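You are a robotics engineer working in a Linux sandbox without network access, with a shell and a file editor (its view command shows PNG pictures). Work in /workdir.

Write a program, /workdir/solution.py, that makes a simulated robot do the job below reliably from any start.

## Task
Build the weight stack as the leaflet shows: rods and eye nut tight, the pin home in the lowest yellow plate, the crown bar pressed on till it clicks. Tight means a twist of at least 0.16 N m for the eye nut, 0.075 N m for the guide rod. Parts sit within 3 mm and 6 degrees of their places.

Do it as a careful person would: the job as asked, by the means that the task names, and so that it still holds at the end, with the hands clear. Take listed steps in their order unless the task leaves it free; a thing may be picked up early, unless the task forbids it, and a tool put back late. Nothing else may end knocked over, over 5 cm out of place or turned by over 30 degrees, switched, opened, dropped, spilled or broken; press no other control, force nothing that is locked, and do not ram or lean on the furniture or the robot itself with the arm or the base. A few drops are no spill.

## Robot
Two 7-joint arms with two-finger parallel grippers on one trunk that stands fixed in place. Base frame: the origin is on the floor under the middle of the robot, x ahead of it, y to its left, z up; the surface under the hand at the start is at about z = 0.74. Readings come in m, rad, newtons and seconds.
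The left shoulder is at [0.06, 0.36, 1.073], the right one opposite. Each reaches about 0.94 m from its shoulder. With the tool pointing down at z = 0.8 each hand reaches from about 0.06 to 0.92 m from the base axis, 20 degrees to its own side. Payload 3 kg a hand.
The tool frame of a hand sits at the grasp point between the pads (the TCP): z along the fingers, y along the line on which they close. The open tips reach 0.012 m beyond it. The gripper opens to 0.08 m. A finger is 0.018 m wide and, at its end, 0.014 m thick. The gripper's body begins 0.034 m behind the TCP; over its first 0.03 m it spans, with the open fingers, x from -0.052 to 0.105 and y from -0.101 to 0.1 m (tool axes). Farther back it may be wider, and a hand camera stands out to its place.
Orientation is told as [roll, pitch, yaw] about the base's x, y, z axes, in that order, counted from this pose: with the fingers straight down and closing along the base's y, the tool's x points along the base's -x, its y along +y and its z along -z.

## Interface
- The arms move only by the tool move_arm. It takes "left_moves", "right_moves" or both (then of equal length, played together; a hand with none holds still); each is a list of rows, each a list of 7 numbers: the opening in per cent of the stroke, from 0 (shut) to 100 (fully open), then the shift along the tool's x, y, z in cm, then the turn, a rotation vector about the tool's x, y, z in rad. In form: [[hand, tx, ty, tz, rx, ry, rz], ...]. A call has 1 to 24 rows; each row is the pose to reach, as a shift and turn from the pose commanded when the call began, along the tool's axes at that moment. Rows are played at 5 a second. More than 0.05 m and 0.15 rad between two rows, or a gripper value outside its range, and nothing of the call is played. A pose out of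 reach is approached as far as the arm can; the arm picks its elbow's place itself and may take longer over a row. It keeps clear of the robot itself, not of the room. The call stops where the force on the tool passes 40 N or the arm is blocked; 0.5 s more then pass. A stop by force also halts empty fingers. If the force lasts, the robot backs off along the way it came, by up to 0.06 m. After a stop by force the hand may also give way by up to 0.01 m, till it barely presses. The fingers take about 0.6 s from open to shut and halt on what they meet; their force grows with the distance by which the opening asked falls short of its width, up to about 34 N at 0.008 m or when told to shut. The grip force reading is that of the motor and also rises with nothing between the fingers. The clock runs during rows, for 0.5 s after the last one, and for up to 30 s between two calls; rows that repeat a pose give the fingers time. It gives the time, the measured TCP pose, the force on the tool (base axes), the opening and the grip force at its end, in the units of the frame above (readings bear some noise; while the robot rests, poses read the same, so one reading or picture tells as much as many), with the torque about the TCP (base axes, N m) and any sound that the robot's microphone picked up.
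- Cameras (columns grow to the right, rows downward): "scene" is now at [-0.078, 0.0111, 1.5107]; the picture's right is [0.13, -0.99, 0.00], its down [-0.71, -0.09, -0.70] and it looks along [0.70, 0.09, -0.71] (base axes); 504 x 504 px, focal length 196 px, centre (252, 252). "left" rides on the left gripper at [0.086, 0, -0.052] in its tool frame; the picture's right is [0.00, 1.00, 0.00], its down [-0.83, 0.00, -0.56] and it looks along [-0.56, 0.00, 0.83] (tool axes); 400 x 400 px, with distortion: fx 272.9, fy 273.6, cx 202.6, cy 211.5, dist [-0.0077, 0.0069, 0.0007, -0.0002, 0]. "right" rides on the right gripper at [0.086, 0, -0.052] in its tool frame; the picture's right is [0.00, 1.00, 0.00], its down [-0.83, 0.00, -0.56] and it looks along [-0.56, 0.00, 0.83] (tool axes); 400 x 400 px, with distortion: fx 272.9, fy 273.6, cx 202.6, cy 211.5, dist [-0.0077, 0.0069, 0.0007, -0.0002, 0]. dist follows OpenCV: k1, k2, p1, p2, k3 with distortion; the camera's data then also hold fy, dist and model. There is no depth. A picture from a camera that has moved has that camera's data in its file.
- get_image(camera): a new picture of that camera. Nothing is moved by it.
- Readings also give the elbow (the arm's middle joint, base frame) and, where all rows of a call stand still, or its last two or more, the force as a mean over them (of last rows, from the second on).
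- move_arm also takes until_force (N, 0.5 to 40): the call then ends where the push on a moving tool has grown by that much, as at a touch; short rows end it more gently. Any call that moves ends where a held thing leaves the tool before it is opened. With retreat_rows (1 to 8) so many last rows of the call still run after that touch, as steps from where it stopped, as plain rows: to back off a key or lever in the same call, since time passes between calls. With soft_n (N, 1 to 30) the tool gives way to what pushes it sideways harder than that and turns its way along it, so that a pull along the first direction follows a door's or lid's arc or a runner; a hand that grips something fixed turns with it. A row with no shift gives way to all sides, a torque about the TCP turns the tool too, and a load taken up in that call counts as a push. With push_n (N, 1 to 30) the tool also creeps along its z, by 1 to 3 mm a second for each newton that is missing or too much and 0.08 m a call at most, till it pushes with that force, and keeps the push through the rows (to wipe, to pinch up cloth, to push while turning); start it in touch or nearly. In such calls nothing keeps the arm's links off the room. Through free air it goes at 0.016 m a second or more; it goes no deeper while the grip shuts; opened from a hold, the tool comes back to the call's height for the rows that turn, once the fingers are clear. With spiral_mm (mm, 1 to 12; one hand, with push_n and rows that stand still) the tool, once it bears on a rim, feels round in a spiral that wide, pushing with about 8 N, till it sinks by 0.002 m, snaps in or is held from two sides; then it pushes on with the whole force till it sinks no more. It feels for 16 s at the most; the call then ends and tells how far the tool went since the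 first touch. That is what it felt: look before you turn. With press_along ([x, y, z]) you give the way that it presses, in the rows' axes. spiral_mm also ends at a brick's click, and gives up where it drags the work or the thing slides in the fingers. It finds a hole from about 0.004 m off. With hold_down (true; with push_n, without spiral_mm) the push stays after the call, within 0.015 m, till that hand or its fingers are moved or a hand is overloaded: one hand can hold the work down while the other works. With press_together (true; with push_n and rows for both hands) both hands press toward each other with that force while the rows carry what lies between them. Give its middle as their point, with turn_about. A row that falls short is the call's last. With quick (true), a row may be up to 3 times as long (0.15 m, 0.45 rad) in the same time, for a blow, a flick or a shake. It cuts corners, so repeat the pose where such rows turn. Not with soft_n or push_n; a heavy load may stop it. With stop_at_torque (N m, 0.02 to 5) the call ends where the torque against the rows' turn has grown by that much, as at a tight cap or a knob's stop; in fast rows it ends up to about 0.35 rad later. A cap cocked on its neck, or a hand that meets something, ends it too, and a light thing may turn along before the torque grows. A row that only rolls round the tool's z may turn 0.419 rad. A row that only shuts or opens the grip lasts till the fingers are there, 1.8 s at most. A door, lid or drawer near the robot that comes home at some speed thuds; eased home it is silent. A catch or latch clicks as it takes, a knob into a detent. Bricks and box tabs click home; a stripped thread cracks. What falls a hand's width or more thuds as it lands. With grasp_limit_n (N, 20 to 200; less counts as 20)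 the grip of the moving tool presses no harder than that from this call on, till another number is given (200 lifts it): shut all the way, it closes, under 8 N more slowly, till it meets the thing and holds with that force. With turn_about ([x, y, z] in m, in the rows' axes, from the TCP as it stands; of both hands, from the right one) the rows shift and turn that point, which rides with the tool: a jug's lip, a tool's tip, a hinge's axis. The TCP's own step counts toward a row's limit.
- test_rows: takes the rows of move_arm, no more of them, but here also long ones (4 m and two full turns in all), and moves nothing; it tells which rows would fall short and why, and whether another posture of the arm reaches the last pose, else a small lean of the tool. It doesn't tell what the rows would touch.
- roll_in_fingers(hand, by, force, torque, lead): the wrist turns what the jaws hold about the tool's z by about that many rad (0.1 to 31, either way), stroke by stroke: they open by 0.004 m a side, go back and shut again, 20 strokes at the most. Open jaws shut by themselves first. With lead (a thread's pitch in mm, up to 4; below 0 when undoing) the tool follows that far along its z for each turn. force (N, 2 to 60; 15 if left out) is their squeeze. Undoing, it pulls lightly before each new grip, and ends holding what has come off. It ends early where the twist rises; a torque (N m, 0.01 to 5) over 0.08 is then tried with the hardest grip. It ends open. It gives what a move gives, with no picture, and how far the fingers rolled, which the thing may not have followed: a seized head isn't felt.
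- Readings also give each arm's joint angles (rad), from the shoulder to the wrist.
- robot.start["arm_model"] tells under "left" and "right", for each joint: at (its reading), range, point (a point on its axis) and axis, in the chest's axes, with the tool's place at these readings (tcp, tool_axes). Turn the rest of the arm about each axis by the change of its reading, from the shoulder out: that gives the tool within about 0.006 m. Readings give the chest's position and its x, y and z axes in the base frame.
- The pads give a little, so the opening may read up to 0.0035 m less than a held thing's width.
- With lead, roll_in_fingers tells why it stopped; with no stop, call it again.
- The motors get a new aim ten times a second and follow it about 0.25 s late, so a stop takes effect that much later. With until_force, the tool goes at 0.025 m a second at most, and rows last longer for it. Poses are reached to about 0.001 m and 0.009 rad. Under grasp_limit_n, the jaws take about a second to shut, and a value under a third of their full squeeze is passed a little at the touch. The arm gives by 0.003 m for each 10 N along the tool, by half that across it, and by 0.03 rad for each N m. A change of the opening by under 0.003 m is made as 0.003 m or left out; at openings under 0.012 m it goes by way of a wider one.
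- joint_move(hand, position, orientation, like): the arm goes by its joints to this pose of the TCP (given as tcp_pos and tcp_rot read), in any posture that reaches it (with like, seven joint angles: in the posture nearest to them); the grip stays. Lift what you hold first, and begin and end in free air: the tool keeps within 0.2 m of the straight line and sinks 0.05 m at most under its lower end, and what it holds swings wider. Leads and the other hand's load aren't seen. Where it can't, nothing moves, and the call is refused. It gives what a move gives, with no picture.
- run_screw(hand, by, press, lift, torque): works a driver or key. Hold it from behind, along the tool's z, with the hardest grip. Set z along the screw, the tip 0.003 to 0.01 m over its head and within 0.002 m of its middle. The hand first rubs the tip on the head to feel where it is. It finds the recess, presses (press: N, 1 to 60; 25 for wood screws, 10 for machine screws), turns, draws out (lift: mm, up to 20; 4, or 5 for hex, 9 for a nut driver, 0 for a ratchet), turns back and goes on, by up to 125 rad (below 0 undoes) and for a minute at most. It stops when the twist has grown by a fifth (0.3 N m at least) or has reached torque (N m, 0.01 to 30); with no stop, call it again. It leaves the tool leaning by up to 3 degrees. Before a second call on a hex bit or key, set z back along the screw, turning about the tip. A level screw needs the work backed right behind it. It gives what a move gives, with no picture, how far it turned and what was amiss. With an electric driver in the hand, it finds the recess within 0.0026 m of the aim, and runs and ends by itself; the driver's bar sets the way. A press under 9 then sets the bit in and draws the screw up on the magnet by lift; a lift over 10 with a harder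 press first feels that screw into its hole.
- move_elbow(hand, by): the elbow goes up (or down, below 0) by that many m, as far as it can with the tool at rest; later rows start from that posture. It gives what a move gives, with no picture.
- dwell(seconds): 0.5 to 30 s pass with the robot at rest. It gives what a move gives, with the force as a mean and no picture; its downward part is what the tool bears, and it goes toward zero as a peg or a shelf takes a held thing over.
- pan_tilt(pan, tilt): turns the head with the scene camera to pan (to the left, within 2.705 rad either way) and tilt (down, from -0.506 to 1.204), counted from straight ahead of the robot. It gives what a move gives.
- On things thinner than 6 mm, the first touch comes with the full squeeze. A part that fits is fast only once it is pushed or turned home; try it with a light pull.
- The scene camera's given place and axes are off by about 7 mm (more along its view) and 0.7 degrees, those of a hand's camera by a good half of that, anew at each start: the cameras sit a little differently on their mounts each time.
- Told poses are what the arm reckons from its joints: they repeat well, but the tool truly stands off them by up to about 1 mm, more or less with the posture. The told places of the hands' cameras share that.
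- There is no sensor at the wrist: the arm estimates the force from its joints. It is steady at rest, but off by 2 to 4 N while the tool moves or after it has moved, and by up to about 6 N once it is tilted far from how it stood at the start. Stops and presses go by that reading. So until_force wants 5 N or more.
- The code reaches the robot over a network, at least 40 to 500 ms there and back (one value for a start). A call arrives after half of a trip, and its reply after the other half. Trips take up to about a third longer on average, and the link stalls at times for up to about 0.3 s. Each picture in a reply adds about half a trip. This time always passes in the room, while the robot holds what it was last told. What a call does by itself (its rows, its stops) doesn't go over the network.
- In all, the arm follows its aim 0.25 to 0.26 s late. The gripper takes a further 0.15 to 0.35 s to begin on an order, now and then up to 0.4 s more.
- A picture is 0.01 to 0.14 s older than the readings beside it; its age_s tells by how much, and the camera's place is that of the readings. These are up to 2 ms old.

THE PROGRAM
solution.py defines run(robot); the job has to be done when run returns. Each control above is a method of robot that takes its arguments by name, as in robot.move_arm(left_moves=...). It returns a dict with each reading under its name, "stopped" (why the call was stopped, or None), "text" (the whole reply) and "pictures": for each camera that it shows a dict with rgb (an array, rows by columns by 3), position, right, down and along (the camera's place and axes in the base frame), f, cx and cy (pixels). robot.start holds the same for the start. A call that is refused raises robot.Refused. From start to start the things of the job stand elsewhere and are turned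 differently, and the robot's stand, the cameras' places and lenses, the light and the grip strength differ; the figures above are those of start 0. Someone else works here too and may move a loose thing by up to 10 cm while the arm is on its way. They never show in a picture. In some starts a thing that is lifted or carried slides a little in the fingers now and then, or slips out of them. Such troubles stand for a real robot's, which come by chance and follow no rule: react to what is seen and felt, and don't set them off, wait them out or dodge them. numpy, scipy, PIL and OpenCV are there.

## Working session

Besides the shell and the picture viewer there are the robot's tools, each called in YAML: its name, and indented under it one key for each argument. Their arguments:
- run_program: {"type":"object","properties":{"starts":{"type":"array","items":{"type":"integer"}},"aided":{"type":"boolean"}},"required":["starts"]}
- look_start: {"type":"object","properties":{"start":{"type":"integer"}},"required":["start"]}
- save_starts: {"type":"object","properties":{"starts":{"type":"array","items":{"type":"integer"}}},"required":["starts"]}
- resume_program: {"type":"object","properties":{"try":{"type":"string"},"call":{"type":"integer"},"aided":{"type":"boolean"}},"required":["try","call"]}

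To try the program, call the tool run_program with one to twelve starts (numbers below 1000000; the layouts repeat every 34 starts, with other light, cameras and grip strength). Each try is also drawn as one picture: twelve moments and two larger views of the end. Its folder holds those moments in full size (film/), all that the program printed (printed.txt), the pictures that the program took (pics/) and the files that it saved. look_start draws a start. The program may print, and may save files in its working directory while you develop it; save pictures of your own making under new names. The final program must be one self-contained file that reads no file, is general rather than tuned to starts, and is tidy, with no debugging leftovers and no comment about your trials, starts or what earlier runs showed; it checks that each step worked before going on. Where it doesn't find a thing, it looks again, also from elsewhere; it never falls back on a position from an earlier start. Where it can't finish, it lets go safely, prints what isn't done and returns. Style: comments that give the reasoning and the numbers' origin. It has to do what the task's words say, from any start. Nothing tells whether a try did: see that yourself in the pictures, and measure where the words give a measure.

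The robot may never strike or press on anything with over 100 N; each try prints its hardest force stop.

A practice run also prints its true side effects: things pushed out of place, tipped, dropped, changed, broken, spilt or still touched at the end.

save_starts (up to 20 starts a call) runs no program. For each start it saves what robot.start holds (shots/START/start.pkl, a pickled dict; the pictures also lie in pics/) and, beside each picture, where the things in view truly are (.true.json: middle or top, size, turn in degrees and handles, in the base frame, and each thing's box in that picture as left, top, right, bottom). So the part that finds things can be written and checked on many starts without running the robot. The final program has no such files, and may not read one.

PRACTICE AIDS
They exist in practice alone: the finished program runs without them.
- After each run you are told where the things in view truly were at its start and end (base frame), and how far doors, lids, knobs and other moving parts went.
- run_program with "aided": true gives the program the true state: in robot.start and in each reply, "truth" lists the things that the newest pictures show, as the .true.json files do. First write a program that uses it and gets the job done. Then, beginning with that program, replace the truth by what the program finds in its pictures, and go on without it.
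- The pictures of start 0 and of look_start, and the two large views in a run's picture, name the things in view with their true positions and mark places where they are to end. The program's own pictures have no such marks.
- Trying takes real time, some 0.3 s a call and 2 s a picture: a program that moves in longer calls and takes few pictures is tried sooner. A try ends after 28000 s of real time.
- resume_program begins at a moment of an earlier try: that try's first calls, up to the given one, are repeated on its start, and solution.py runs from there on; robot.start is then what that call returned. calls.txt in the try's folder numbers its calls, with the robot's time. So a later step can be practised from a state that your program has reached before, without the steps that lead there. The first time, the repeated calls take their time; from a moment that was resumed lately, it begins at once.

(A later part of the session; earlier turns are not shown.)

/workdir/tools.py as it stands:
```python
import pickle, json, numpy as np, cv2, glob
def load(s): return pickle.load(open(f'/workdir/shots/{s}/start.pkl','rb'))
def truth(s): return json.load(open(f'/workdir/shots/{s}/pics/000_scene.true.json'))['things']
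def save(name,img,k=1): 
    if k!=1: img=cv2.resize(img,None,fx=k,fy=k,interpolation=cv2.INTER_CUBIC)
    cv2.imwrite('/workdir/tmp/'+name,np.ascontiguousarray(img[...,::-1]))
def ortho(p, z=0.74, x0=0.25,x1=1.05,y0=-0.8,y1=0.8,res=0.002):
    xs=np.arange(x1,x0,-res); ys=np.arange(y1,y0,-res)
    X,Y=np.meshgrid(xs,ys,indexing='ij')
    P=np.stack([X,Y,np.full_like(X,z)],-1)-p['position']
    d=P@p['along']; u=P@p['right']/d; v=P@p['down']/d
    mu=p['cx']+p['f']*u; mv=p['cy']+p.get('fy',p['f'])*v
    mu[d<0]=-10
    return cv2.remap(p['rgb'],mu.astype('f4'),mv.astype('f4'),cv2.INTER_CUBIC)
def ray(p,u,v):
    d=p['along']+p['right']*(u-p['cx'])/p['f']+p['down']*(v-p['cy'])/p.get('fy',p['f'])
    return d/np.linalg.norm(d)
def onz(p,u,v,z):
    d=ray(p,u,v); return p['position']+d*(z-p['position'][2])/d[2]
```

```bash
cd /workdir; cat src/a_geometry.py src/b_parts.py src/c_vision.py
```

```text
import itertools

import cv2
import numpy as np
from scipy.spatial.transform import Rotation

# ----------------------------------------------------------------------------------------------
# Poses are 4 x 4 matrices. Lengths are metres, angles radians.
# ----------------------------------------------------------------------------------------------
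MM = 0.001
EX, EY, EZ = np.eye(3)
DOWN = np.diag([-1.0, 1.0, -1.0])  # the tool's axes at roll = pitch = yaw = 0


def pose(p=(0, 0, 0), R=None):
    T = np.eye(4)
    T[:3, 3] = p
    if R is not None:
        T[:3, :3] = R
    return T


def rot(vector):
    return cv2.Rodrigues(np.array(vector, float))[0]


def rotvec(R):
    return Rotation.from_matrix(R[:3, :3]).as_rotvec()


def shift(x=0.0, y=0.0, z=0.0):
    return pose((x, y, z))


def turn(x=0.0, y=0.0, z=0.0):
    return pose(R=rot((x, y, z)))


def inv(T):
    return pose(-T[:3, :3].T @ T[:3, 3], T[:3, :3].T)


def apply(T, points):
    return np.asarray(points, float) @ T[:3, :3].T + T[:3, 3]


def unit(v):
    v = np.asarray(v, float)
    return v / np.maximum(np.linalg.norm(v, axis=-1, keepdims=True), 1e-12)


def norm(v):
    return float(np.linalg.norm(v))


def wrap(angle, period=2 * np.pi):
    return (angle + period / 2) % period - period / 2


def flat(x, y, z, yaw=0.0):
    return pose((x, y, z), rot(yaw * EZ))


def yaw_of(T):
    return float(np.arctan2(T[1, 0], T[0, 0]))


def frame(p, z, x_hint):
    """The pose at p with the given z axis and its x axis as near to x_hint as may be."""
    z = unit(z)
    y = unit(np.cross(z, x_hint))
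    return pose(p, np.column_stack([np.cross(y, z), y, z]))


def tool_pose(p, yaw=0.0, pitch=0.0, roll=0.0):
    return pose(p, rot(yaw * EZ) @ rot(pitch * EY) @ rot(roll * EX) @ DOWN)


def nudge(T, d):
    """T moved by d[:3] and turned by d[3:], both in its own axes."""
    return T @ pose(d[:3], rot(d[3:]))
# ----------------------------------------------------------------------------------------------
# The parts. Sizes were measured by fitting these models to pictures from several sides.
# ----------------------------------------------------------------------------------------------
class Solid:
    """A convex box or cylinder (about its z) in a part's frame: hides edges, and is an obstacle."""

    def __init__(self, T, half, round_=False):
        self.T, self.half, self.round = T, np.array(half, float), round_

    def moved(self, T):
        return Solid(T @ self.T, self.half, self.round)

    def distance(self, points):
        q = np.abs(apply(inv(self.T), points))
        if self.round:
            d = np.stack([np.hypot(q[..., 0], q[..., 1]) - self.half[0], q[..., 2] - self.half[2]], -1)
        else:
            d = q - self.half
        return np.linalg.norm(np.maximum(d, 0), axis=-1) + np.minimum(d.max(-1), 0)

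    def hides(self, eye, points, grow):
        """Whether the sight lines from eye to the points pass through the solid grown by `grow`."""
        back = inv(self.T)
        o = apply(back, eye)
        d = apply(back, points) - o
        d[np.abs(d) < 1e-9] = 1e-9
        half = self.half + grow
        a, b = (-half - o) / d, (half - o) / d
        near, far = np.minimum(a, b).max(-1), np.maximum(a, b).min(-1)
        if self.round:
            A, B = (d[:, :2] ** 2).sum(-1), d[:, :2] @ o[:2]
            disc = B * B - A * (o[:2] @ o[:2] - half[0] ** 2)
            root = np.sqrt(np.maximum(disc, 0))
            near = np.maximum(near, (-B - root) / A)
            far = np.where(disc > 0, np.minimum(far, (-B + root) / A), -1)
        return (far > np.maximum(near, 0)) & (near < 1)


def box(size, centre=(0, 0, 0)):
    return Solid(pose(centre), np.array(size) / 2)


def cylinder(radius, z0, z1, x=0.0, y=0.0):
    return Solid(shift(x, y, (z0 + z1) / 2), (radius, radius, abs(z1 - z0) / 2), True)


# An edge list is an array of rows: point (3), tangent (3), weight.
def line(a, b, n, weight=1.0):
    a, b = np.array(a, float), np.array(b, float)
    t = (np.arange(n)[:, None] + 0.5) / n
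    return np.hstack([a + (b - a) * t, np.tile(unit(b - a), (n, 1)), np.full((n, 1), weight)])


def circle(centre, radius, n, u=EX, v=EY, weight=1.0):
    a = (np.arange(n)[:, None] + 0.5) * 2 * np.pi / n
    return np.hstack([centre + radius * (np.cos(a) * u + np.sin(a) * v),
                      np.cos(a) * v - np.sin(a) * u, np.full((n, 1), weight)])


def box_edges(size, eye, step, weight=1.0):
    """Edges of the faces turned to the eye; a face seen nearly edge-on gives no clean second edge."""
    half = np.array(size) / 2
    out = []
    for k in range(3):
        i, j = (k + 1) % 3, (k + 2) % 3
        for si, sj in itertools.product((-1, 1), repeat=2):
            a = np.zeros(3)
            a[i], a[j] = si * half[i], sj * half[j]
            sight = unit(eye - a)
            facing = np.array([si * sight[i], sj * sight[j]])
            if facing.max() > 0.1 and size[k] > 1.5 * step:
                e = np.eye(3)[k] * (half[k] - 1.5 * MM)
                out.append(line(a - e, a + e, int(size[k] / step), weight))
    return out


def outline(radius, z0, z1, eye, n, weight=1.0):
    """The two straight outline edges of a cylinder about z."""
    far = max(np.hypot(eye[0], eye[1]), radius * 1.01)
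    mid, half = np.arctan2(eye[1], eye[0]), np.arccos(radius / far)
    sides = [radius * np.array([np.cos(a), np.sin(a), 0]) for a in (mid - half, mid + half)]
    return [line(s + z0 * EZ, s + z1 * EZ, n, weight) for s in sides]


def rim(radius, z, eye, n, side, weight=1.0):
    """The arc of a cylinder's end rim (side +1: its upper end) that lies on the outline."""
    c = circle(z * EZ, radius, n, weight=weight)
    wall_seen = (c[:, :2] * (eye[:2] - c[:, :2])).sum(-1) > 0
    end_seen = side * (eye[2] - z) > 0
    return c[wall_seen != end_seen]


class Bar:
    """A flat bar with holes through it, x along its length; the origin is its middle."""

    def __init__(self, size, holes, cross_hole=None, step=5 * MM):
        self.size, self.holes, self.cross_hole, self.step = np.array(size), holes, cross_hole, step
        self.solids = [box(size)]

    def edges(self, eye):
        out = box_edges(self.size, eye, self.step)
        top = np.sign(eye[2]) * self.size[2] / 2
        if abs(eye[2]) - abs(top) > 0.2 * norm(eye):
            out += [circle((x, 0, top), r, 20) for x, r in self.holes]
        side = np.sign(eye[1]) * self.size[1] / 2
        if self.cross_hole and abs(eye[1]) - abs(side) > 0.4 * norm(eye):
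            out.append(circle((0, side, 0), self.cross_hole, 12, EX, EZ))
        return np.vstack(out) if out else np.zeros((0, 7))


class Base(Bar):
    """The foot plate: x along the line of the rods, the yellow FRONT stripe on its -y side."""

    def edges(self, eye):
        y, z = STRIPE - self.size[1] / 2, self.size[2] / 2
        return np.vstack([super().edges(eye), line((-0.095, y, z), (0.095, y, z), 20)])


class Turned:
    """A part turned about its z, from (radius, z0, z1) steps, each end chamfered or not."""

    def __init__(self, steps, rims, faces=(), step=3 * MM):
        self.steps, self.rims, self.faces, self.step = steps, rims, faces, step
        self.solids = [cylinder(*s) for s in steps]

    def edges(self, eye):
        out = []
        for radius, z0, z1 in self.steps:
            n = int(np.clip((z1 - z0) / self.step, 3, 30))
            out += outline(radius, z0 + 1.5 * MM, z1 - 1.5 * MM, eye, n)
        out += [rim(r, z, eye, n, side) for r, z, side, n in self.rims]
        out += [circle(z * EZ, r, n, weight=w) for r, z, side, n, w in self.faces
                if side * (eye[2] - z) > 0.2 * norm(eye - z * EZ)]
        return np.vstack(out)


PITCH = 45 * MM  # from the stack's middle to each guide rod
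STRIPE = 5 * MM
BASE = Base((0.200, 0.110, 0.018), [(-PITCH, 4.2 * MM), (PITCH, 4.2 * MM)], step=8 * MM)
PLATE = Bar((0.130, 0.036, 0.012), [(-PITCH, 6.4 * MM), (0, 6.4 * MM), (PITCH, 6.4 * MM)], 3 * MM)
CROWN = Bar((0.140, 0.032, 0.012), [(-PITCH, 4.45 * MM), (0, 4.9 * MM), (PITCH, 4.45 * MM)])
# The rod's origin is its top: spigot, shaft, threaded stud.
ROD = Turned([(4 * MM, -0.012, 0), (6 * MM, -0.231, -0.012), (4 * MM, -0.243, -0.231)],
             [(3.3 * MM, 0, 1, 16), (5.4 * MM, -0.0122, 1, 20)], step=2.5 * MM)
BUFFER = Turned([(0.015, -0.007, 0.007)], [(0.0145, 0.0062, 1, 40), (0.0145, -0.0062, -1, 40)],
                [(6.4 * MM, 0.0066, 1, 20, 0.7), (6.4 * MM, -0.0066, -1, 20, 0.7)])


class Group:
    """Several of the shapes above, each at its place in one part's frame."""

    def __init__(self, *members):
        self.members = members
        self.solids = [s.moved(T) for shape, T in members for s in shape.solids]

    def edges(self, eye):
        out = []
        for shape, T in self.members:
            e = shape.edges(apply(inv(T), eye))
            out.append(np.hstack([apply(T, e[:, :3]), e[:, 3:6] @ T[:3, :3].T, e[:, 6:]]))
        return np.vstack(out)


class Ring:
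    """A ring of round wire in its frame's x-z plane."""

    def __init__(self, radius, wire):
        self.radius, self.wire = radius, wire
        self.solids = []

    def edges(self, eye):
        c = circle(np.zeros(3), self.radius, 32, EX, EZ)
        c = c[c[:, 2] > -0.7 * self.radius]  # the foot of the ring runs into the collar
        aside = self.wire * unit(np.cross(c[:, 3:6], eye - c[:, :3]))
        return np.vstack([np.hstack([c[:, :3] + s * aside, c[:, 3:]]) for s in (-1, 1)])


HERE = np.eye(4)
# The head plate's origin is the middle of its plate; the stud stands on it, the stem hangs from it.
HEAD = Group((Bar((0.130, 0.036, 0.014), [(-PITCH, 6.4 * MM), (PITCH, 6.4 * MM)]), HERE),
             (Turned([(4 * MM, 0.007, 0.019)], [(3.3 * MM, 0.019, 1, 12)]), HERE),
             (Turned([(6 * MM, -0.131, -0.007)], []), HERE))
# The two fixtures stand with their origins on the table.
STAND = Group((Turned([(0.0115, 0.02, 0.125)], []), HERE), (Bar((0.070, 0.044, 0.020), []), shift(z=0.010)))
HOLDER = Group((Bar((0.100, 0.036, 0.060), [(-0.030, 7 * MM), (0.030, 7 * MM)]), shift(z=0.03)))
HOLDER.solids.append(box((0.140, 0.024, 0.008), (0, 0, 0.004)))
# The pin's origin is the middle of its knob, z toward the tip.
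PIN = Turned([(0.0105, -0.011, 0.011), (2.4 * MM, 0.011, 0.051)],
             [(0.0102, 0.011, 1, 24), (0.0102, -0.011, -1, 24)])
# The nut's origin is the mouth of its thread, z toward the ring.
RING_AT = 0.030
NUT = Group((Turned([(0.010, 0, 0.015)], [(9.5 * MM, 0, -1, 24)], [(4 * MM, 0, -1, 12, 1.0)]), HERE),
            (Ring(0.013, 3 * MM), shift(z=RING_AT)))
NUT_BULK = NUT.solids + [box((0.032, 0.006, 0.032), (0, 0, RING_AT))]
# ----------------------------------------------------------------------------------------------
# Pictures, and fitting the drawn edges of a part to them
# ----------------------------------------------------------------------------------------------
PIXEL_ORIGIN = 0.0


class View:
    """One picture with the camera's pose; `fix` corrects the told pose for the mount's error."""

    def __init__(self, picture, fix=None, mount=None, opening=None):
        self.rgb = np.ascontiguousarray(picture["rgb"])
        self.img = cv2.GaussianBlur(self.rgb.astype(np.float32), (0, 0), 0.6)
        axes = np.column_stack([picture["right"], picture["down"], picture["along"]])
        self.told = pose(picture["position"], Rotation.from_matrix(axes).as_matrix())
        self.cam = self.told if fix is None else self.told @ fix
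        self.tool = None if mount is None else self.told @ inv(mount)
        self.opening = opening
        self.wood, self.classes = None, None
        self.f = np.array([picture["f"], picture.get("fy", picture["f"])], float)
        self.c = np.array([picture["cx"], picture["cy"]], float) + PIXEL_ORIGIN
        self.dist = np.array(picture.get("dist", np.zeros(5)), float)
        self.size = np.array(self.rgb.shape[1::-1])

    @property
    def eye(self):
        return self.cam[:3, 3]

    def project(self, points, cam=None):
        cam = self.cam if cam is None else cam
        q = (np.asarray(points, float) - cam[:3, 3]) @ cam[:3, :3]
        depth = np.maximum(q[..., 2], 1e-3)
        x, y = np.clip(q[..., 0] / depth, -3, 3), np.clip(q[..., 1] / depth, -3, 3)
        k1, k2, p1, p2, k3 = self.dist
        r2 = np.minimum(x * x + y * y, 2.0)
        radial = 1 + r2 * (k1 + r2 * (k2 + r2 * k3))
        u = x * radial + 2 * p1 * x * y + p2 * (r2 + 2 * x * x)
        v = y * radial + p1 * (r2 + 2 * y * y) + 2 * p2 * x * y
        return np.stack([u, v], -1) * self.f + self.c

    def inside(self, uv, margin=2):
        return ((uv >= margin) & (uv <= self.size - 1 - margin)).all(-1)

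    def sample(self, uv, img=None):
        """Bilinear samples at any array of pixel places."""
        img = self.img if img is None else img
        points = uv.reshape(-1, 2).astype(np.float32)
        rows = np.pad(points, ((0, -len(points) % 256), (0, 0))).reshape(-1, 256, 2)
        out = cv2.remap(img, rows, None, cv2.INTER_LINEAR, borderMode=cv2.BORDER_REPLICATE)
        return out.reshape(-1, *img.shape[2:])[:len(points)].reshape(uv.shape[:-1] + img.shape[2:])

    def rays(self, uv):
        q = (np.asarray(uv, float) - self.c) / self.f
        k1, k2 = self.dist[:2]
        r2 = (q * q).sum(-1, keepdims=True)
        q = q / (1 + r2 * (k1 + r2 * k2))
        return unit(np.concatenate([q, np.ones_like(r2)], -1) @ self.cam[:3, :3].T)

    def on_level(self, uv, z):
        d = self.rays(uv)
        return self.eye + d * ((z - self.eye[2]) / np.minimum(d[..., 2], -1e-3))[..., None]

    def fingers(self):
        return [] if self.tool is None else [s.moved(self.tool) for s in finger_solids(self.opening)]

    def sees(self, points, solids=()):
        seen = self.inside(self.project(points), 4)
        seen &= (points - self.eye) @ self.cam[:3, 2] > 0.02
        for solid in self.fingers() + list(solids):
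            seen &= ~solid.hides(self.eye, points, 1.5 * MM)
        return seen


def finger_solids(opening):
    """Each finger as its pad and the slanting shank behind it, in the tool's frame."""
    out = []
    for s in (-1, 1):
        out.append(box((0.018, 0.014, 0.021), (0, s * (opening / 2 + 0.007), 0.0015)))
        out.append(box((0.020, 0.024, 0.028), (0, s * (opening / 2 + 0.0155), -0.022)))
    return out


def visible_edges(part, T, view, solids=()):
    edges = part.edges(apply(inv(T), view.eye))
    eye = apply(inv(T), view.eye)
    keep = view.sees(apply(T, edges[:, :3]), solids)
    if len(part.solids) > 1:
        for solid in part.solids:
            keep &= ~solid.hides(eye, edges[:, :3], -0.7 * MM) | (solid.distance(edges[:, :3]) < 0.3 * MM)
    return edges[keep]


def edge_places(view, T, edges):
    """Where the edges fall in the picture, and their unit normals there."""
    uv = view.project(apply(T, edges[:, :3]))
    along = unit(view.project(apply(T, edges[:, :3] + 1e-4 * edges[:, 3:6])) - uv)
    return uv, np.stack([-along[:, 1], along[:, 0]], -1)


def contrast(a, b):
    """Colour difference, relative to the brightness so that shade and sun count alike."""
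    return np.linalg.norm(a - b, axis=-1) / np.sqrt((a + b).mean(-1) / 2 + 20) / 11


def find_edges(view, uv, normal, reach):
    """The offset along each normal to the best edge within reach (pixels), and its strength."""
    steps = np.arange(-np.ceil(reach * 2) - 3, np.ceil(reach * 2) + 4) / 2
    along = np.stack([normal[:, 1], -normal[:, 0]], -1)
    at = uv[:, None] + steps[None, :, None] * normal[:, None]
    profile = sum(view.sample(at + k * along[:, None]) for k in (-0.8, 0, 0.8)) / 3
    slope = np.linalg.norm(profile[:, 4:] - profile[:, :-4], axis=-1)
    strength = contrast(profile[:, 4:], profile[:, :-4])[:, 1:-1]
    before, here, after = slope[:, :-2], slope[:, 1:-1], slope[:, 2:]
    offsets = steps[3:-3]
    peak = (here >= before) & (here > after)
    score = peak * np.sqrt(strength) * np.exp(-0.5 * (offsets / reach) ** 2)
    i, k = np.arange(len(uv)), score.argmax(1)
    bend = np.minimum(before[i, k] - 2 * here[i, k] + after[i, k], -1e-6)
    fine = np.clip(0.25 * (before[i, k] - after[i, k]) / bend, -0.25, 0.25)
    return offsets[k] + fine, strength[i, k] * peak[i, k]


class Match:
    """The edges of one part, found in one picture near where the pose T puts them."""

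    def __init__(self, part, T, view, reach, solids=()):
        self.view = view
        self.edges = visible_edges(part, T, view, solids)
        self.count = len(self.edges)
        uv, self.normal = edge_places(view, T, self.edges) if self.count else (np.zeros((0, 2)),) * 2
        offset, strength = find_edges(view, uv, self.normal, reach) if self.count else (np.zeros(0),) * 2
        self.found = uv + offset[:, None] * self.normal
        self.weight = self.edges[:, 6] * np.clip((strength - 0.03) / 0.12, 0, 1)
        self.hits = float((self.edges[:, 6] * (np.abs(offset) < 1.0) * (strength > 0.06)).sum())
        self.total = float(self.edges[:, 6].sum())

    def misfit(self, T, cam=None):
        return ((self.view.project(apply(T, self.edges[:, :3]), cam) - self.found) * self.normal).sum(-1)


def solve(misfit, weight, x, sigma, scale, rounds=3):
    """Gauss-Newton on pixel misfits with a Cauchy loss; each unknown has a prior 0 +- sigma."""
    x = np.array(x, float)
    for _ in range(rounds):
        r = misfit(x)
        J = np.column_stack([(misfit(x + 1e-5 * e) - r) / 1e-5 for e in np.eye(len(x))])
        w = weight / (1 + (r / scale) ** 2)
        prior = (0.5 / np.asarray(sigma)) ** 2  # an edge is good to about half a pixel
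        H = J.T @ (J * w[:, None]) + np.diag(prior)
        x -= np.linalg.solve(H, J.T @ (w * r) + prior * x)
    return x, 0.25 * np.linalg.inv(H)


class Fit:
    """A fitted pose, the share of the part's edges found there, and the spread of the unknowns."""

    def __init__(self, T, share=0.0, count=0, spread=None):
        self.T, self.share, self.count, self.spread = T, share, count, spread


def fit(part, T0, views, sigma, reaches=(6, 4, 2.5, 1.5, 1.5), solids=(), carried=False):
    """Refine the pose T0 along those of its own six axes whose sigma is not 0.

    For a carried part the pose is in the tool's frame, and each view adds its own tool pose.
    """
    sigma = np.array(sigma, float)
    free = np.flatnonzero(sigma)
    x, spread = np.zeros(len(free)), np.full(6, np.inf)
    holders = [v.tool if carried else np.eye(4) for v in views]

    def place(x):
        d = np.zeros(6)
        d[free] = x
        return nudge(T0, d)

    def misfit(x):
        T = place(x)
        return np.concatenate([m.misfit(H @ T) for m, H in zip(matches, holders)])

    for reach in reaches:
        matches = [Match(part, H @ place(x), v, reach, solids) for v, H in zip(views, holders)]
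        weight = np.concatenate([m.weight for m in matches])
        if len(weight) < 8:
            return Fit(T0, spread=spread)
        x, cov = solve(misfit, weight, x, sigma[free], reach / 3)
    spread = np.zeros(6)
    spread[free] = np.sqrt(np.diag(cov))
    share = sum(m.hits for m in matches) / sum(m.total for m in matches)
    return Fit(place(x), share, len(weight), spread)


def search(part, T0, view, axes, solids=(), keep=1):
    """The poses on a grid round T0 ({axis: offsets}) whose edges lie best on the picture's."""
    edges = visible_edges(part, T0, view, solids)
    if len(edges) < 8:
        return [T0]
    edges = edges[::max(1, len(edges) // 120)]
    _, normal = edge_places(view, T0, edges)
    grid = np.zeros((int(np.prod([len(a) for a in axes.values()])), 6))
    grid[:, list(axes)] = list(itertools.product(*axes.values()))
    turns = Rotation.from_rotvec(grid[:, 3:]).as_matrix()
    uv = view.project(apply(T0, edges[:, :3] @ turns.transpose(0, 2, 1) + grid[:, None, :3]))
    strength = contrast(view.sample(uv + 1.5 * normal), view.sample(uv - 1.5 * normal))
    score = (np.sqrt(np.minimum(strength, 0.6)) * view.inside(uv) * edges[:, 6]).sum(1)
    best = []
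    for k in np.argsort(-score)[:300]:
        if all(np.abs(uv[k] - uv[j]).max() > 5 for j in best):
            best.append(k)
            if len(best) == keep:
                break
    return [nudge(T0, grid[k]) for k in best]


def span(half, step):
    n = int(np.ceil(half / step))
    return np.arange(-n, n + 1) * step
```

```bash
cd /workdir; cat src/d_kinematics.py src/e_arm.py src/f_motion.py
```

```text
# ----------------------------------------------------------------------------------------------
# A model of each arm, to foresee reach, joint limits and where the links will be
# ----------------------------------------------------------------------------------------------
def cross(a, b):
    return np.array([a[1] * b[2] - a[2] * b[1], a[2] * b[0] - a[0] * b[2], a[0] * b[1] - a[1] * b[0]])


class Chain:
    def __init__(self, start, side):
        model = start["arm_model"][side]
        chest = pose(start["chest position"], np.array(start["chest axes"]).T)
        self.q0 = np.array(model["at"])
        self.low, self.high = np.array(model["range"]).T
        self.points = apply(chest, model["point"])
        self.axes = unit(np.array(model["axis"]) @ chest[:3, :3].T)
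        axes = Rotation.from_matrix(np.array(model["tool_axes"]).T).as_matrix()
        self.tool = chest @ pose(model["tcp"], axes)
        self.sign = 1 if side == "left" else -1

    def forward(self, q):
        """The tool's pose, and a point on each joint's axis with that axis."""
        R, t = np.eye(3), np.zeros(3)
        points, axes = np.empty((7, 3)), np.empty((7, 3))
        for i in range(7):
            points[i], axes[i] = R @ self.points[i] + t, R @ self.axes[i]
            R = R @ rot(self.axes[i] * (q[i] - self.q0[i]))
            t = points[i] - R @ self.points[i]
        return pose(t, R) @ self.tool, points, axes

    def inverse(self, T, seed, rounds=25):
        """The joint angles near `seed` that reach T, elbow up as the robot keeps it, or None."""
        q = np.array(seed, float)
        low, high = self.low + JOINT_MARGIN, self.high - JOINT_MARGIN
        low[3] = STRETCHED
        for _ in range(rounds):
            now, points, axes = self.forward(q)
            error = np.concatenate([T[:3, 3] - now[:3, 3], 0.3 * rotvec(T[:3, :3] @ now[:3, :3].T)])
            lever = now[:3, 3] - points
            J = np.vstack([np.cross(axes, lever).T, 0.3 * axes.T])
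            # A seventh, weak equation keeps the elbow in the upright plane through shoulder and wrist.
            aside = unit(cross(EZ, points[4] - points[1]))
            swing = np.zeros(7)
            swing[:3] = np.cross(axes[:3], points[3] - points[:3]) @ aside
            J = np.vstack([J, 0.03 * swing])
            off = (points[3] - points[1]) @ aside
            if norm(error) < 0.5 * MM and abs(off) < 0.02:
                break
            step = np.linalg.solve(J.T @ J + 2e-5 * np.eye(7), J.T @ np.append(error, -0.03 * off))
            q = np.clip(q + step * min(1, 0.5 / max(np.abs(step).max(), 1e-9)), low, high)
        return q if norm(error) < 1.0 * MM else None

    def seeds(self, T, twists):
        """Rough postures for T, one for each twist of the forearm."""
        to = T[:3, 3] - 0.207 * T[:3, 2] - self.points[1]
        for twist in twists:
            far = np.hypot(to[0], to[1])
            q = np.array([-self.sign * np.arctan2(to[1], to[0]), 2.4 * (far - 0.48), 0,
                          np.clip(2.3 - 2.8 * (far - 0.48), 1.0, 2.8), twist, 0.9, 0])
            now, _, axes = self.forward(q)
            x = T[:3, 0] - now[:3, 2] * (now[:3, 2] @ T[:3, 0])
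            roll = np.arctan2(cross(now[:3, 0], x) @ axes[6], now[:3, 0] @ x)
            middle = (self.low[6] + self.high[6]) / 2
            q[6] = np.clip(middle + wrap(roll - middle), self.low[6] + 0.2, self.high[6] - 0.2)
            yield q

    def postures(self, T, twists=(0,)):
        found = [self.inverse(T, seed) for seed in self.seeds(T, twists)]
        return [q for q in found if q is not None]

    def capsules(self, q):
        """The links as rows (end, end, radius, wanted clearance), and the tool's pose."""
        T, points, axes = self.forward(q)
        shoulder, elbow, wrist = points[1], points[3], points[4]
        back = axes[4] * np.sign(axes[4] @ (elbow - wrist))
        inner = -self.sign * axes[5]  # the forearm's side plate stands out toward the other arm
        p, z = T[:3, 3], T[:3, 2]
        rows = [(shoulder, elbow, 0.075, 0.03),
                (elbow, wrist + 0.25 * back, 0.07, 0.03),
                (wrist + 0.30 * back, wrist + 0.13 * back, 0.06, 0.02),
                (wrist + 0.2 * back + 0.035 * inner, wrist + 0.08 * inner, 0.052, 0.018),
                (wrist, p - 0.207 * z, 0.055, 0.012),
                (p - 0.245 * z, p - 0.135 * z, 0.047, 0.008),
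                (apply(T, (0.03, 0, -0.085)), apply(T, (0.08, 0, -0.06)), 0.008, 0.006)]
        return np.array([[*a, *b, r, c] for a, b, r, c in rows]), T


JOINT_MARGIN = 0.08
STRETCHED = 0.56  # the elbow's angle below which the robot lets rows fall short (0.46), with a margin


def hand_boxes(opening):
    """The gripper as rows (middle, half size, wanted clearance) in the tool's frame."""
    rows = [(0, 0, -0.092, 0.029, 0.103, 0.058, 0.006),  # body
            (-0.040, 0, -0.061, 0.012, 0.018, 0.018, 0.005),  # the small box on its back
            (0.086, 0, -0.0525, 0.019, 0.016, 0.0185, 0.006)]  # camera
    for s in (-1, 1):
        rows += [(0, s * (opening / 2 + 0.007), 0.0015, 0.009, 0.007, 0.0105, 0.002),
                 (0, s * (opening / 2 + 0.016), -0.0215, 0.0105, 0.011, 0.0125, 0.002)]
    return np.array(rows)


CORNERS = np.array(list(itertools.product((-1, 1), repeat=3)))


def cloud(solids, step=0.006):
    """Rows (point, radius) that stand for the solids' surfaces."""
    out = [np.zeros((0, 4))]
    for solid in solids:
        half, radius = solid.half, 0.0
        if solid.round and half[2] > half[0]:
            radius, n = half[0], int(2 * half[2] / step) + 2
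            points = np.linspace(-1, 1, n)[:, None] * (half[2] - 0.7 * radius) * EZ
        else:
            axes = [np.linspace(-h, h, int(np.ceil(2 * h / step)) + 1) for h in half]
            points = np.stack(np.meshgrid(*axes), -1).reshape(-1, 3)
            points = points[(np.abs(points) > half - 1e-6).any(1)]
            if solid.round:
                points[:, :2] *= np.minimum(1, half[0] / np.hypot(points[:, 0], points[:, 1]).clip(1e-9))[:, None]
        out.append(np.column_stack([apply(solid.T, points), np.full(len(points), radius)]))
    return np.vstack(out)


def hand_clearance(T, opening, points, table, load=()):
    """By how much the gripper at T and its load keep more than the wanted distance from things."""
    boxes = hand_boxes(opening)
    lowest = T[2, 3] + boxes[:, :3] @ T[2, :3] - boxes[:, 3:6] @ np.abs(T[2, :3])
    least = (lowest - table - np.where(boxes[:, 6] > 0.002, boxes[:, 6], 0)).min()
    local = (points[:, :3] - T[:3, 3]) @ T[:3, :3]
    near = (np.abs(local - (0.025, 0, -0.06)) < np.array([0.11, 0.135, 0.12]) + points[:, 3:]).all(1)
    if near.any():
        d = np.abs(local[near, None] - boxes[:, :3]) - boxes[:, 3:6]
        d = np.linalg.norm(np.maximum(d, 0), axis=-1) + np.minimum(d.max(-1), 0)
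        least = min(least, (d - boxes[:, 6] - points[near, 3:]).min())
    for solid in load:
        near = (np.abs(local - solid.T[:3, 3]) < norm(solid.half) + 0.04).all(1)
        if near.any():
            least = min(least, (solid.distance(local[near]) - points[near, 3]).min() - 0.008)
        placed = T @ solid.T
        least = min(least, placed[2, 3] - solid.half @ np.abs(placed[2, :3]) - table - 0.008)
    return float(least)


def link_clearance(capsules, points, table):
    a, b, need = capsules[:, :3], capsules[:, 3:6], capsules[:, 6] + capsules[:, 7]
    least = (np.minimum(a[:, 2], b[:, 2]) - need - table).min()
    for k in range(len(capsules)):
        low, high = np.minimum(a[k], b[k]) - need[k] - 0.03, np.maximum(a[k], b[k]) + need[k] + 0.03
        near = points[((points[:, :3] > low - points[:, 3:]) & (points[:, :3] < high + points[:, 3:])).all(1)]
        if len(near):
            d, along = near[:, :3] - a[k], b[k] - a[k]
            t = np.clip(d @ along / (along @ along), 0, 1)
            least = min(least, (np.linalg.norm(d - t[:, None] * along, axis=1) - near[:, 3]).min() - need[k])
    return float(least)
# ----------------------------------------------------------------------------------------------
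# The arms
# ----------------------------------------------------------------------------------------------
STROKE = 0.08
MOUNT = pose((0.0864, 0, -0.0521), rot((-0.4676, -0.4676, 1.5196)))


def between(A, B, t):
    return pose(A[:3, 3] + t * (B[:3, 3] - A[:3, 3]), A[:3, :3] @ rot(t * rotvec(inv(A) @ B)))


def ramp(A, B, step, angle=0.14):
    """Poses from A (left out) to B, no more than step and angle apart."""
    n = max(1, int(np.ceil(max(norm(B[:3, 3] - A[:3, 3]) / step, norm(rotvec(inv(A) @ B)) / angle))))
    return [between(A, B, k / n) for k in range(1, n + 1)]


class Arm:
    def __init__(self, robot, side):
        self.robot, self.side = robot, side
        self.sign = 1 if side == "left" else -1
        self.grip = STROKE  # the opening asked for
        self.fix = np.eye(4)
        self.read(robot.dwell(seconds=0.5))
        self.aim = self.T  # the pose commanded last: rows count from it
        self.mount = MOUNT

    def read(self, reply):
        key = self.side + "_"
        roll, pitch, yaw = reply[key + "tcp_rot"]
        self.T = tool_pose(reply[key + "tcp_pos"], yaw, pitch, roll)
        self.q = np.array(reply[key + "joint angles"])
        self.opening = reply[key + "gripper_width"]
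        self.force = np.array(reply.get(key + "mean force", reply[key + "force"]))
        self.torque = np.array(reply[key + "wrist_torque"])
        self.reply = reply
        return reply

    def rows(self, poses):
        percent = float(np.clip(self.grip / STROKE * 100, 0, 100))
        steps = [inv(self.aim) @ P for P in poses]
        return [[percent, *map(float, D[:3, 3] * 100), *map(float, rotvec(D))] for D in steps]

    def play(self, poses, **options):
        """Play poses as rows; False if the robot ended them early."""
        while poses:
            n = 1
            while n < min(24, len(poses)) and norm(rotvec(inv(self.aim) @ poses[n])) < 3.0:
                n += 1
            reply = self.read(self.robot.move_arm(**{self.side + "_moves": self.rows(poses[:n])}, **options))
            self.aim, poses = poses[n - 1], poses[n:]
            cut = bool(reply["stopped"]) or "commanded pose is now" in reply["text"] or "out of reach" in reply["text"]
            if cut or "push_n" in options or "soft_n" in options:
                self.aim = self.T
            if cut:
                return False
        return True

    def go(self, target, step=0.045, hold=1, **options):
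        return self.play(ramp(self.aim, target, step) + [target] * hold, **options)

    def ease(self, target, **options):
        """A straight move that slows down toward its end, so that it cannot overshoot."""
        far = max(norm(target[:3, 3] - self.aim[:3, 3]), 1e-6)
        marks = [between(self.aim, target, 1 - d / far) for d in (0.012, 0.005, 0.0015) if d < far] + [target]
        return self.play(ramp(self.aim, marks[0], 0.015) + marks[1:] + [target], **options)

    def by(self, d, step=0.02, hold=0, **options):
        return self.go(pose(d) @ self.aim, step=step, hold=hold, **options)

    def settle(self, target, within=0.4 * MM):
        """Joint friction leaves the tool up to 1 mm short: aim beyond by what is missing."""
        for _ in range(3):
            missing = target[:3, 3] - self.T[:3, 3]
            if norm(missing) < within:
                return
            self.by(0.8 * missing, hold=2)

    def jaws(self, opening, **options):
        self.grip = opening
        return self.play([self.aim] * 2, **options)

    def look(self):
        picture = self.robot.get_image(camera=self.side)["pictures"][self.side]
        view = View(picture, self.fix, self.mount, self.opening)
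        return view
# ----------------------------------------------------------------------------------------------
# What is where, and ways through it
# ----------------------------------------------------------------------------------------------
TABLE = 0.74


class Thing:
    def __init__(self, kind, part, T):
        self.kind, self.part, self.T = kind, part, T
        self.skin = cloud(part.solids)

    @property
    def p(self):
        return self.T[:3, 3]

    def solids(self):
        return [s.moved(self.T) for s in self.part.solids]

    def points(self):
        return np.column_stack([apply(self.T, self.skin[:, :3]), self.skin[:, 3]])


class Space:
    """The obstacles as one arm meets them, with its present opening and load."""

    def __init__(self, arm, things, opening=None, load=()):
        self.chain = arm.chain
        self.points = np.vstack([np.zeros((0, 4))] + [t.points() for t in things])
        self.opening = arm.opening if opening is None else opening
        self.load = load

    def hand(self, T):
        return hand_clearance(T, self.opening, self.points, TABLE, self.load)

    def clearance(self, q):
        capsules, T = self.chain.capsules(q)
        return min(self.hand(T), link_clearance(capsules, self.points, TABLE))

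    def straight(self, q, target, least=0.0):
        """The posture at the end of a straight move to target, if the arm gets there clear."""
        for T in ramp(self.chain.forward(q)[0], target, 0.02):
            q = self.chain.inverse(T, q)
            if q is None or self.clearance(q) < least:
                return None
        return q

    def sweep(self, a, b, least):
        """Poses on the way from posture a to b with all joints turning evenly, if it is clear."""
        A, B = self.chain.forward(a)[0], self.chain.forward(b)[0]
        n = int(max(norm(A[:3, 3] - B[:3, 3]) / 0.015, np.abs(a - b).max() / 0.1)) + 1
        order = sorted(range(1, n + 1), key=lambda k: -(k & -k))  # coarse first, to fail early
        if any(self.clearance(a + (b - a) * k / n) < least for k in order):
            return None
        return [self.chain.forward(a + (b - a) * k / n)[0] for k in range(1, n + 1)]

    def raised(self, q, z):
        """The posture lifted to the height z, drawn in where the arm's length asks for it."""
        T = self.chain.forward(q)[0]
        if T[2, 3] >= z:
            return q
        inward = unit((self.chain.points[1] - T[:3, 3]) * (1, 1, 0))
        for drawn in (0, 0.03, 0.07, 0.12):
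            up = self.chain.inverse(pose((z - T[2, 3]) * EZ + drawn * inward) @ T, q)
            if up is not None:
                return up
        return None

    def route(self, a, b):
        """Poses from posture a to b: direct, else over the things in between."""
        ends = [min(0, self.clearance(q) - 0.001) for q in (a, b)]
        for z in (0, 0.86, 0.94, 1.05, 1.13, 1.26):
            stops = [a, self.raised(a, z), self.raised(b, z), b]
            if any(q is None for q in stops):
                continue
            legs = []
            least = [ends[0], min(ends[0] * (stops[1] is a), ends[1] * (stops[2] is b)), ends[1]]
            for k in (1, 0, 2):
                legs.append([] if stops[k] is stops[k + 1] else self.sweep(stops[k], stops[k + 1], least[k]))
                if legs[-1] is None:
                    break
            else:
                return legs[1] + legs[0] + legs[2]
        return None


def thinned(start, poses, step=0.045, angle=0.135):
    """As few of the poses as keep each row within the robot's limits."""
    out = [start]
    for T, ahead in zip(poses, poses[1:] + [None]):
        if ahead is None or norm(ahead[:3, 3] - out[-1][:3, 3]) > step or norm(rotvec(inv(out[-1]) @ ahead)) > angle:
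            out += ramp(out[-1], T, step + 0.002, angle + 0.005)
    return out[1:]
```

```bash
cd /workdir; cat src/g_finding.py dev.py dbg.py mkexp.sh
```

```text
# ----------------------------------------------------------------------------------------------
# Finding things: colour classes on a map seen from above, then the edge fit
# ----------------------------------------------------------------------------------------------
OTHER, RED, YELLOW, GREEN, BLUE, DARK, PALE, GREY = range(8)
CELL = 0.003
AREA = (0.18, 1.11, -0.72, 0.81)  # x and y limits of the map: all that the arms can reach


def tones(rgb):
    """Log red over green, log blue over green, and log brightness: light shifts only the last."""
    log = np.log(rgb + 8)
    return np.stack([log[..., 0] - log[..., 1], log[..., 2] - log[..., 1], log.mean(-1)], -1)


def wood_tint(views):
    """The table's tint in one camera: the commonest warm tint in its pictures."""
    tints = np.vstack([tones(v.img[::4, ::4]).reshape(-1, 3)[:, :2] for v in views])
    tint = np.array([0.11, -0.19])
    for width in (0.12, 0.08, 0.05, 0.04):
        tint = np.median(tints[np.linalg.norm(tints - tint, axis=1) < width], axis=0)
    return tint


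def rise(x, a, b):
    return np.clip((x - a) / (b - a), 0, 1)


def classes(view):
    """How far each pixel belongs to each class, 0 to 1.

    Against the wood, which keeps its tint within 0.05 in sun and shade, grey parts lie at
    (-0.11, 0.2), red at (0.75, 0.1), yellow at (0.05, -0.75) and green at (-0.6, -0.3).
    """
    if view.classes is None:
        t = tones(view.img)
        u, v, light = t[..., 0] - view.wood[0], t[..., 1] - view.wood[1], t[..., 2]
        odd = rise(np.hypot(u, v), 0.07, 0.13)
        odd[(view.img[..., 0] > 245) & (np.abs(u) < 0.2) & (np.abs(v) < 0.11)] = 0  # wood in full sun
        wood = cv2.resize(np.dstack([(1 - odd) * light, 1 - odd]), (50, 50), interpolation=cv2.INTER_AREA)
        wood = cv2.GaussianBlur(wood, (0, 0), 3) + 0.02 * wood.mean((0, 1)) + 1e-6
        light = light - cv2.resize(wood[..., 0] / wood[..., 1], light.shape[::-1])
        plain = rise(np.hypot(u + 0.08, v - 0.15), 0.32, 0.22)
        dark = plain * rise(light, -0.35, -0.7)
        maps = [np.maximum(odd, rise(light, -0.6, -0.9)),
                rise(u, 0.2, 0.4) * rise(v, -0.2, -0.05),
                rise(v, -0.2, -0.4) * rise(np.abs(u), 0.3, 0.2),
                rise(u, -0.2, -0.35) * rise(v, 0.05, -0.08),
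                rise(v, 0.4, 0.6) * rise(v + u, 0.05, 0.2),
                dark, plain * odd * rise(light, -0.15, 0.1), plain * np.maximum(odd, dark)]
        view.classes = np.dstack(maps).astype(np.float32)
    return view.classes


def clear_sight(view):
    """1 where the picture shows the room, 0 where it shows the camera's own fingers."""
    mask = np.ones(view.rgb.shape[:2], np.float32)
    for solid in view.fingers():
        corners = view.project(apply(solid.T, CORNERS * (solid.half + 2 * MM)))
        cv2.fillConvexPoly(mask, cv2.convexHull(corners.astype(np.int32)), 0)
    return mask


class Map:
    """The colour classes on the level z, averaged over the views that see each cell."""

    def __init__(self, views, z, area=AREA):
        self.z, self.corner = z, np.array(area[::2])
        xs, ys = np.arange(area[0], area[1], CELL), np.arange(area[2], area[3], CELL)
        self.points = np.stack(np.meshgrid(xs, ys, [z], indexing="ij"), -1)[:, :, 0]
        total = np.zeros((len(xs), len(ys), 8), np.float32)
        self.seen = np.zeros((len(xs), len(ys)), np.float32)
        self.free = np.zeros_like(self.seen)  # some view sees bare table through the cell
        for view in views:
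            sight = self.points - view.eye
            near = (sight @ view.cam[:3, 2] > 0.68 * np.linalg.norm(sight, axis=-1))
            if not near.any():
                continue
            uv = view.project(self.points[near])
            # Steep views count most: they show the least of a thing's sides and shadow.
            weight = view.inside(uv) * view.sample(uv, clear_sight(view)) * unit(sight[near])[:, 2] ** 4
            shown = view.sample(uv, classes(view))
            total[near] += shown * weight[:, None]
            self.seen[near] += weight
            self.free[near] = np.maximum(self.free[near], (1 - shown[:, OTHER]) * (weight > 0.03))
        self.share = total / np.maximum(self.seen, 0.02)[..., None]

    def cell(self, points):
        return np.round((np.asarray(points)[..., :2] - self.corner) / CELL).astype(int)

    def bars(self, layer, size, count, least):
        """Poses where a rectangle of that size is full of the layer and its surround is not."""
        n = int(np.hypot(*size[:2]) / 2 / CELL) + 5
        grid = np.stack(np.meshgrid(*[np.arange(-n, n + 1) * CELL] * 2, indexing="ij"), -1)
        yaws, scores = np.arange(36) * np.pi / 36, []
        for yaw in yaws:
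            out = (np.abs(grid @ rot(yaw * EZ)[:2, :2]) - np.array(size[:2]) / 2).max(-1)
            inner, outer = rise(out, CELL / 2, -CELL / 2), rise(np.abs(out - 0.008), 0.006, 0.003)
            scores.append(cv2.filter2D(layer, -1, inner / inner.sum() - 0.7 * outer / outer.sum()))
        best, found = np.max(scores, axis=0), []
        while len(found) < count and best.max() > least:
            i, j = np.unravel_index(best.argmax(), best.shape)
            found.append(flat(*self.points[i, j], yaws[np.argmax([s[i, j] for s in scores])]))
            taken = np.abs(apply(inv(found[-1]), self.points))[..., :2] < np.array(size[:2]) * (0.75, 0.8)
            best[taken.all(-1)] = 0
        return found

    def spots(self, layer, radius, count, least, surround=0.7):
        """Places where a disc of that radius is full of the layer and its surround is not."""
        n = int(radius / CELL) + 5
        out = np.hypot(*np.meshgrid(*[np.arange(-n, n + 1) * CELL] * 2)) - radius
        inner, outer = rise(out, CELL / 2, -CELL / 2), rise(np.abs(out - 0.009), 0.005, 0.003)
        score, found = cv2.filter2D(layer, -1, inner / inner.sum() - surround * outer / outer.sum()), []
        while len(found) < count and score.max() > least:
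            found.append(self.points[np.unravel_index(score.argmax(), score.shape)])
            score[np.linalg.norm(self.points - found[-1], axis=-1) < 1.8 * radius] = 0
        return found
import glob,pickle,json,sys,time
for _f in sorted(glob.glob('/workdir/src/*.py')): exec(compile(open(_f).read(),_f,'exec'))
from tools import load,truth,save
np.set_printoptions(precision=4,suppress=True,linewidth=170)
def draw(view,items,k=3,crop=None,solids=()):
    im=cv2.resize(view.rgb,None,fx=k,fy=k,interpolation=cv2.INTER_CUBIC); al=[]
    for part,T in items:
        e=visible_edges(part,T,view,solids)
        if not len(e): continue
        uv=view.project(apply(T,e[:,:3])); al.append(uv)
        for u in (uv+.5)*k-.5: cv2.circle(im,(int(u[0]*16),int(u[1]*16)),16,(255,0,255),-1,cv2.LINE_AA,4)
    if crop and al:
        uv=np.vstack(al); c=(uv.min(0)+uv.max(0))/2*k; h=max(np.ptp(uv,axis=0).max()*k/2+12*k,20*k)
        M=np.array([[crop/2/h,0,crop/2-c[0]*crop/2/h],[0,crop/2/h,crop/2-c[1]*crop/2/h]])
        im=cv2.warpAffine(im,M,(crop,crop),flags=cv2.INTER_LINEAR)
    elif crop: im=cv2.resize(im,(crop,crop))
    return np.ascontiguousarray(im[::-1,::-1])
def grid(ims,cols):
    ims=list(ims)
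    while len(ims)%cols: ims.append(ims[0]*0)
    return np.vstack([np.hstack(ims[i:i+cols]) for i in range(0,len(ims),cols)])
def metric(view,o,u,v,hu,hv,px=480):
    """picture of the plane through o spanned by u (right), v (up), with 5 mm ticks"""
    res=2*max(hu,hv)/px
    a=np.arange(px)*res-max(hu,hv); U,V=np.meshgrid(a,-a)
    uv=view.project(np.array(o)+U[...,None]*u+V[...,None]*v).astype('f4')
    im=cv2.remap(view.rgb,uv[...,0],uv[...,1],cv2.INTER_CUBIC)
    for i in range(-20,21):
        for j in range(-20,21):
            cv2.circle(im,(int(px/2+i*.005/res),int(px/2+j*.005/res)),2 if i%2==0 and j%2==0 else 1,(0,255,255) if i and j else (255,0,255),-1)
    return im
def axial(view,o,z,h,px=480):
    z=unit(z); u=unit(np.cross(z,view.eye-np.array(o))); return metric(view,o,u,z,h,h,px)
def rview(run,k):
    if isinstance(run,int): run=glob.glob(f'/workdir/runs/{run:03d}_*')[0]
    d=pickle.load(open(f'{run}/v{k:03d}.pkl','rb')); v=View.__new__(View); v.__dict__.update(d); v.img=cv2.GaussianBlur(v.rgb.astype(np.float32),(0,0),0.6); return v
def survey(s):
    d=pickle.load(open(sorted(glob.glob(f'/workdir/runs/*_start{s}/survey.pkl'))[-1],'rb')); V=[]
    for tag,side,p,o in d['views']:
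        p=dict(p); p['rgb']=cv2.imdecode(p['rgb'],1); v=View(p,None,MOUNT,o); v.tag,v.side=tag,side; V.append(v)
    return V,d['truth'],d['start']

import pickle
np.set_printoptions(precision=4,suppress=True,linewidth=170)
VIEWS=[]
_look=Arm.look
def _dlook(s):
    v=_look(s); VIEWS.append(v); pickle.dump({k:x for k,x in v.__dict__.items() if k in('rgb','told','cam','tool','opening','f','c','dist','size')}|{'side':s.side,'T':s.T},open(f'v{len(VIEWS)-1:03d}.pkl','wb')); return v
Arm.look=_dlook
def say(A,tag=''):
    r=A.reply
    ex=[l for l in r['text'].split('\n') if not l.startswith(('left_','right_','chest','head','t:')) and 'joints allow' not in l]
    print(f"[{r['t']}] {tag} {A.side[0]} p={A.T[:3,3]} rot={r[A.side+'_tcp_rot']} F={A.force} M={A.torque} w={A.opening} gf={r[A.side+'_grasp_force']}",*ex)
def tru(r,*names):
    t=r.get('truth'); t=t['things'] if isinstance(t,dict) else t
    for x in t or []:
        if any(n in x['name'] for n in names): print('   truth',x['name'],x['centre'],x['yaw'],x['tilt'],x['foot_top_z'])
_read=Arm.read
def _dread(s,r):
    _read(s,r)
    t=r['text']
    if r['stopped'] or any(k in t for k in('out of reach','leant','blocked','click','crack','refus')):
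        ex=[l for l in t.split('\n') if not l.startswith(('left_','right_','chest','head','t:')) and 'joints allow' not in l]
        print(f"   !! [{r['t']}] {s.side} p={s.T[:3,3]} F={s.force}",*ex)
    if ABORT and 'passed its limit' in t: raise SystemExit
    return r
ABORT=True
Arm.read=_dread
#!/bin/bash
cd /workdir; cat src/*.py dbg.py "$@" > solution.py; python3 -m py_compile solution.py
```

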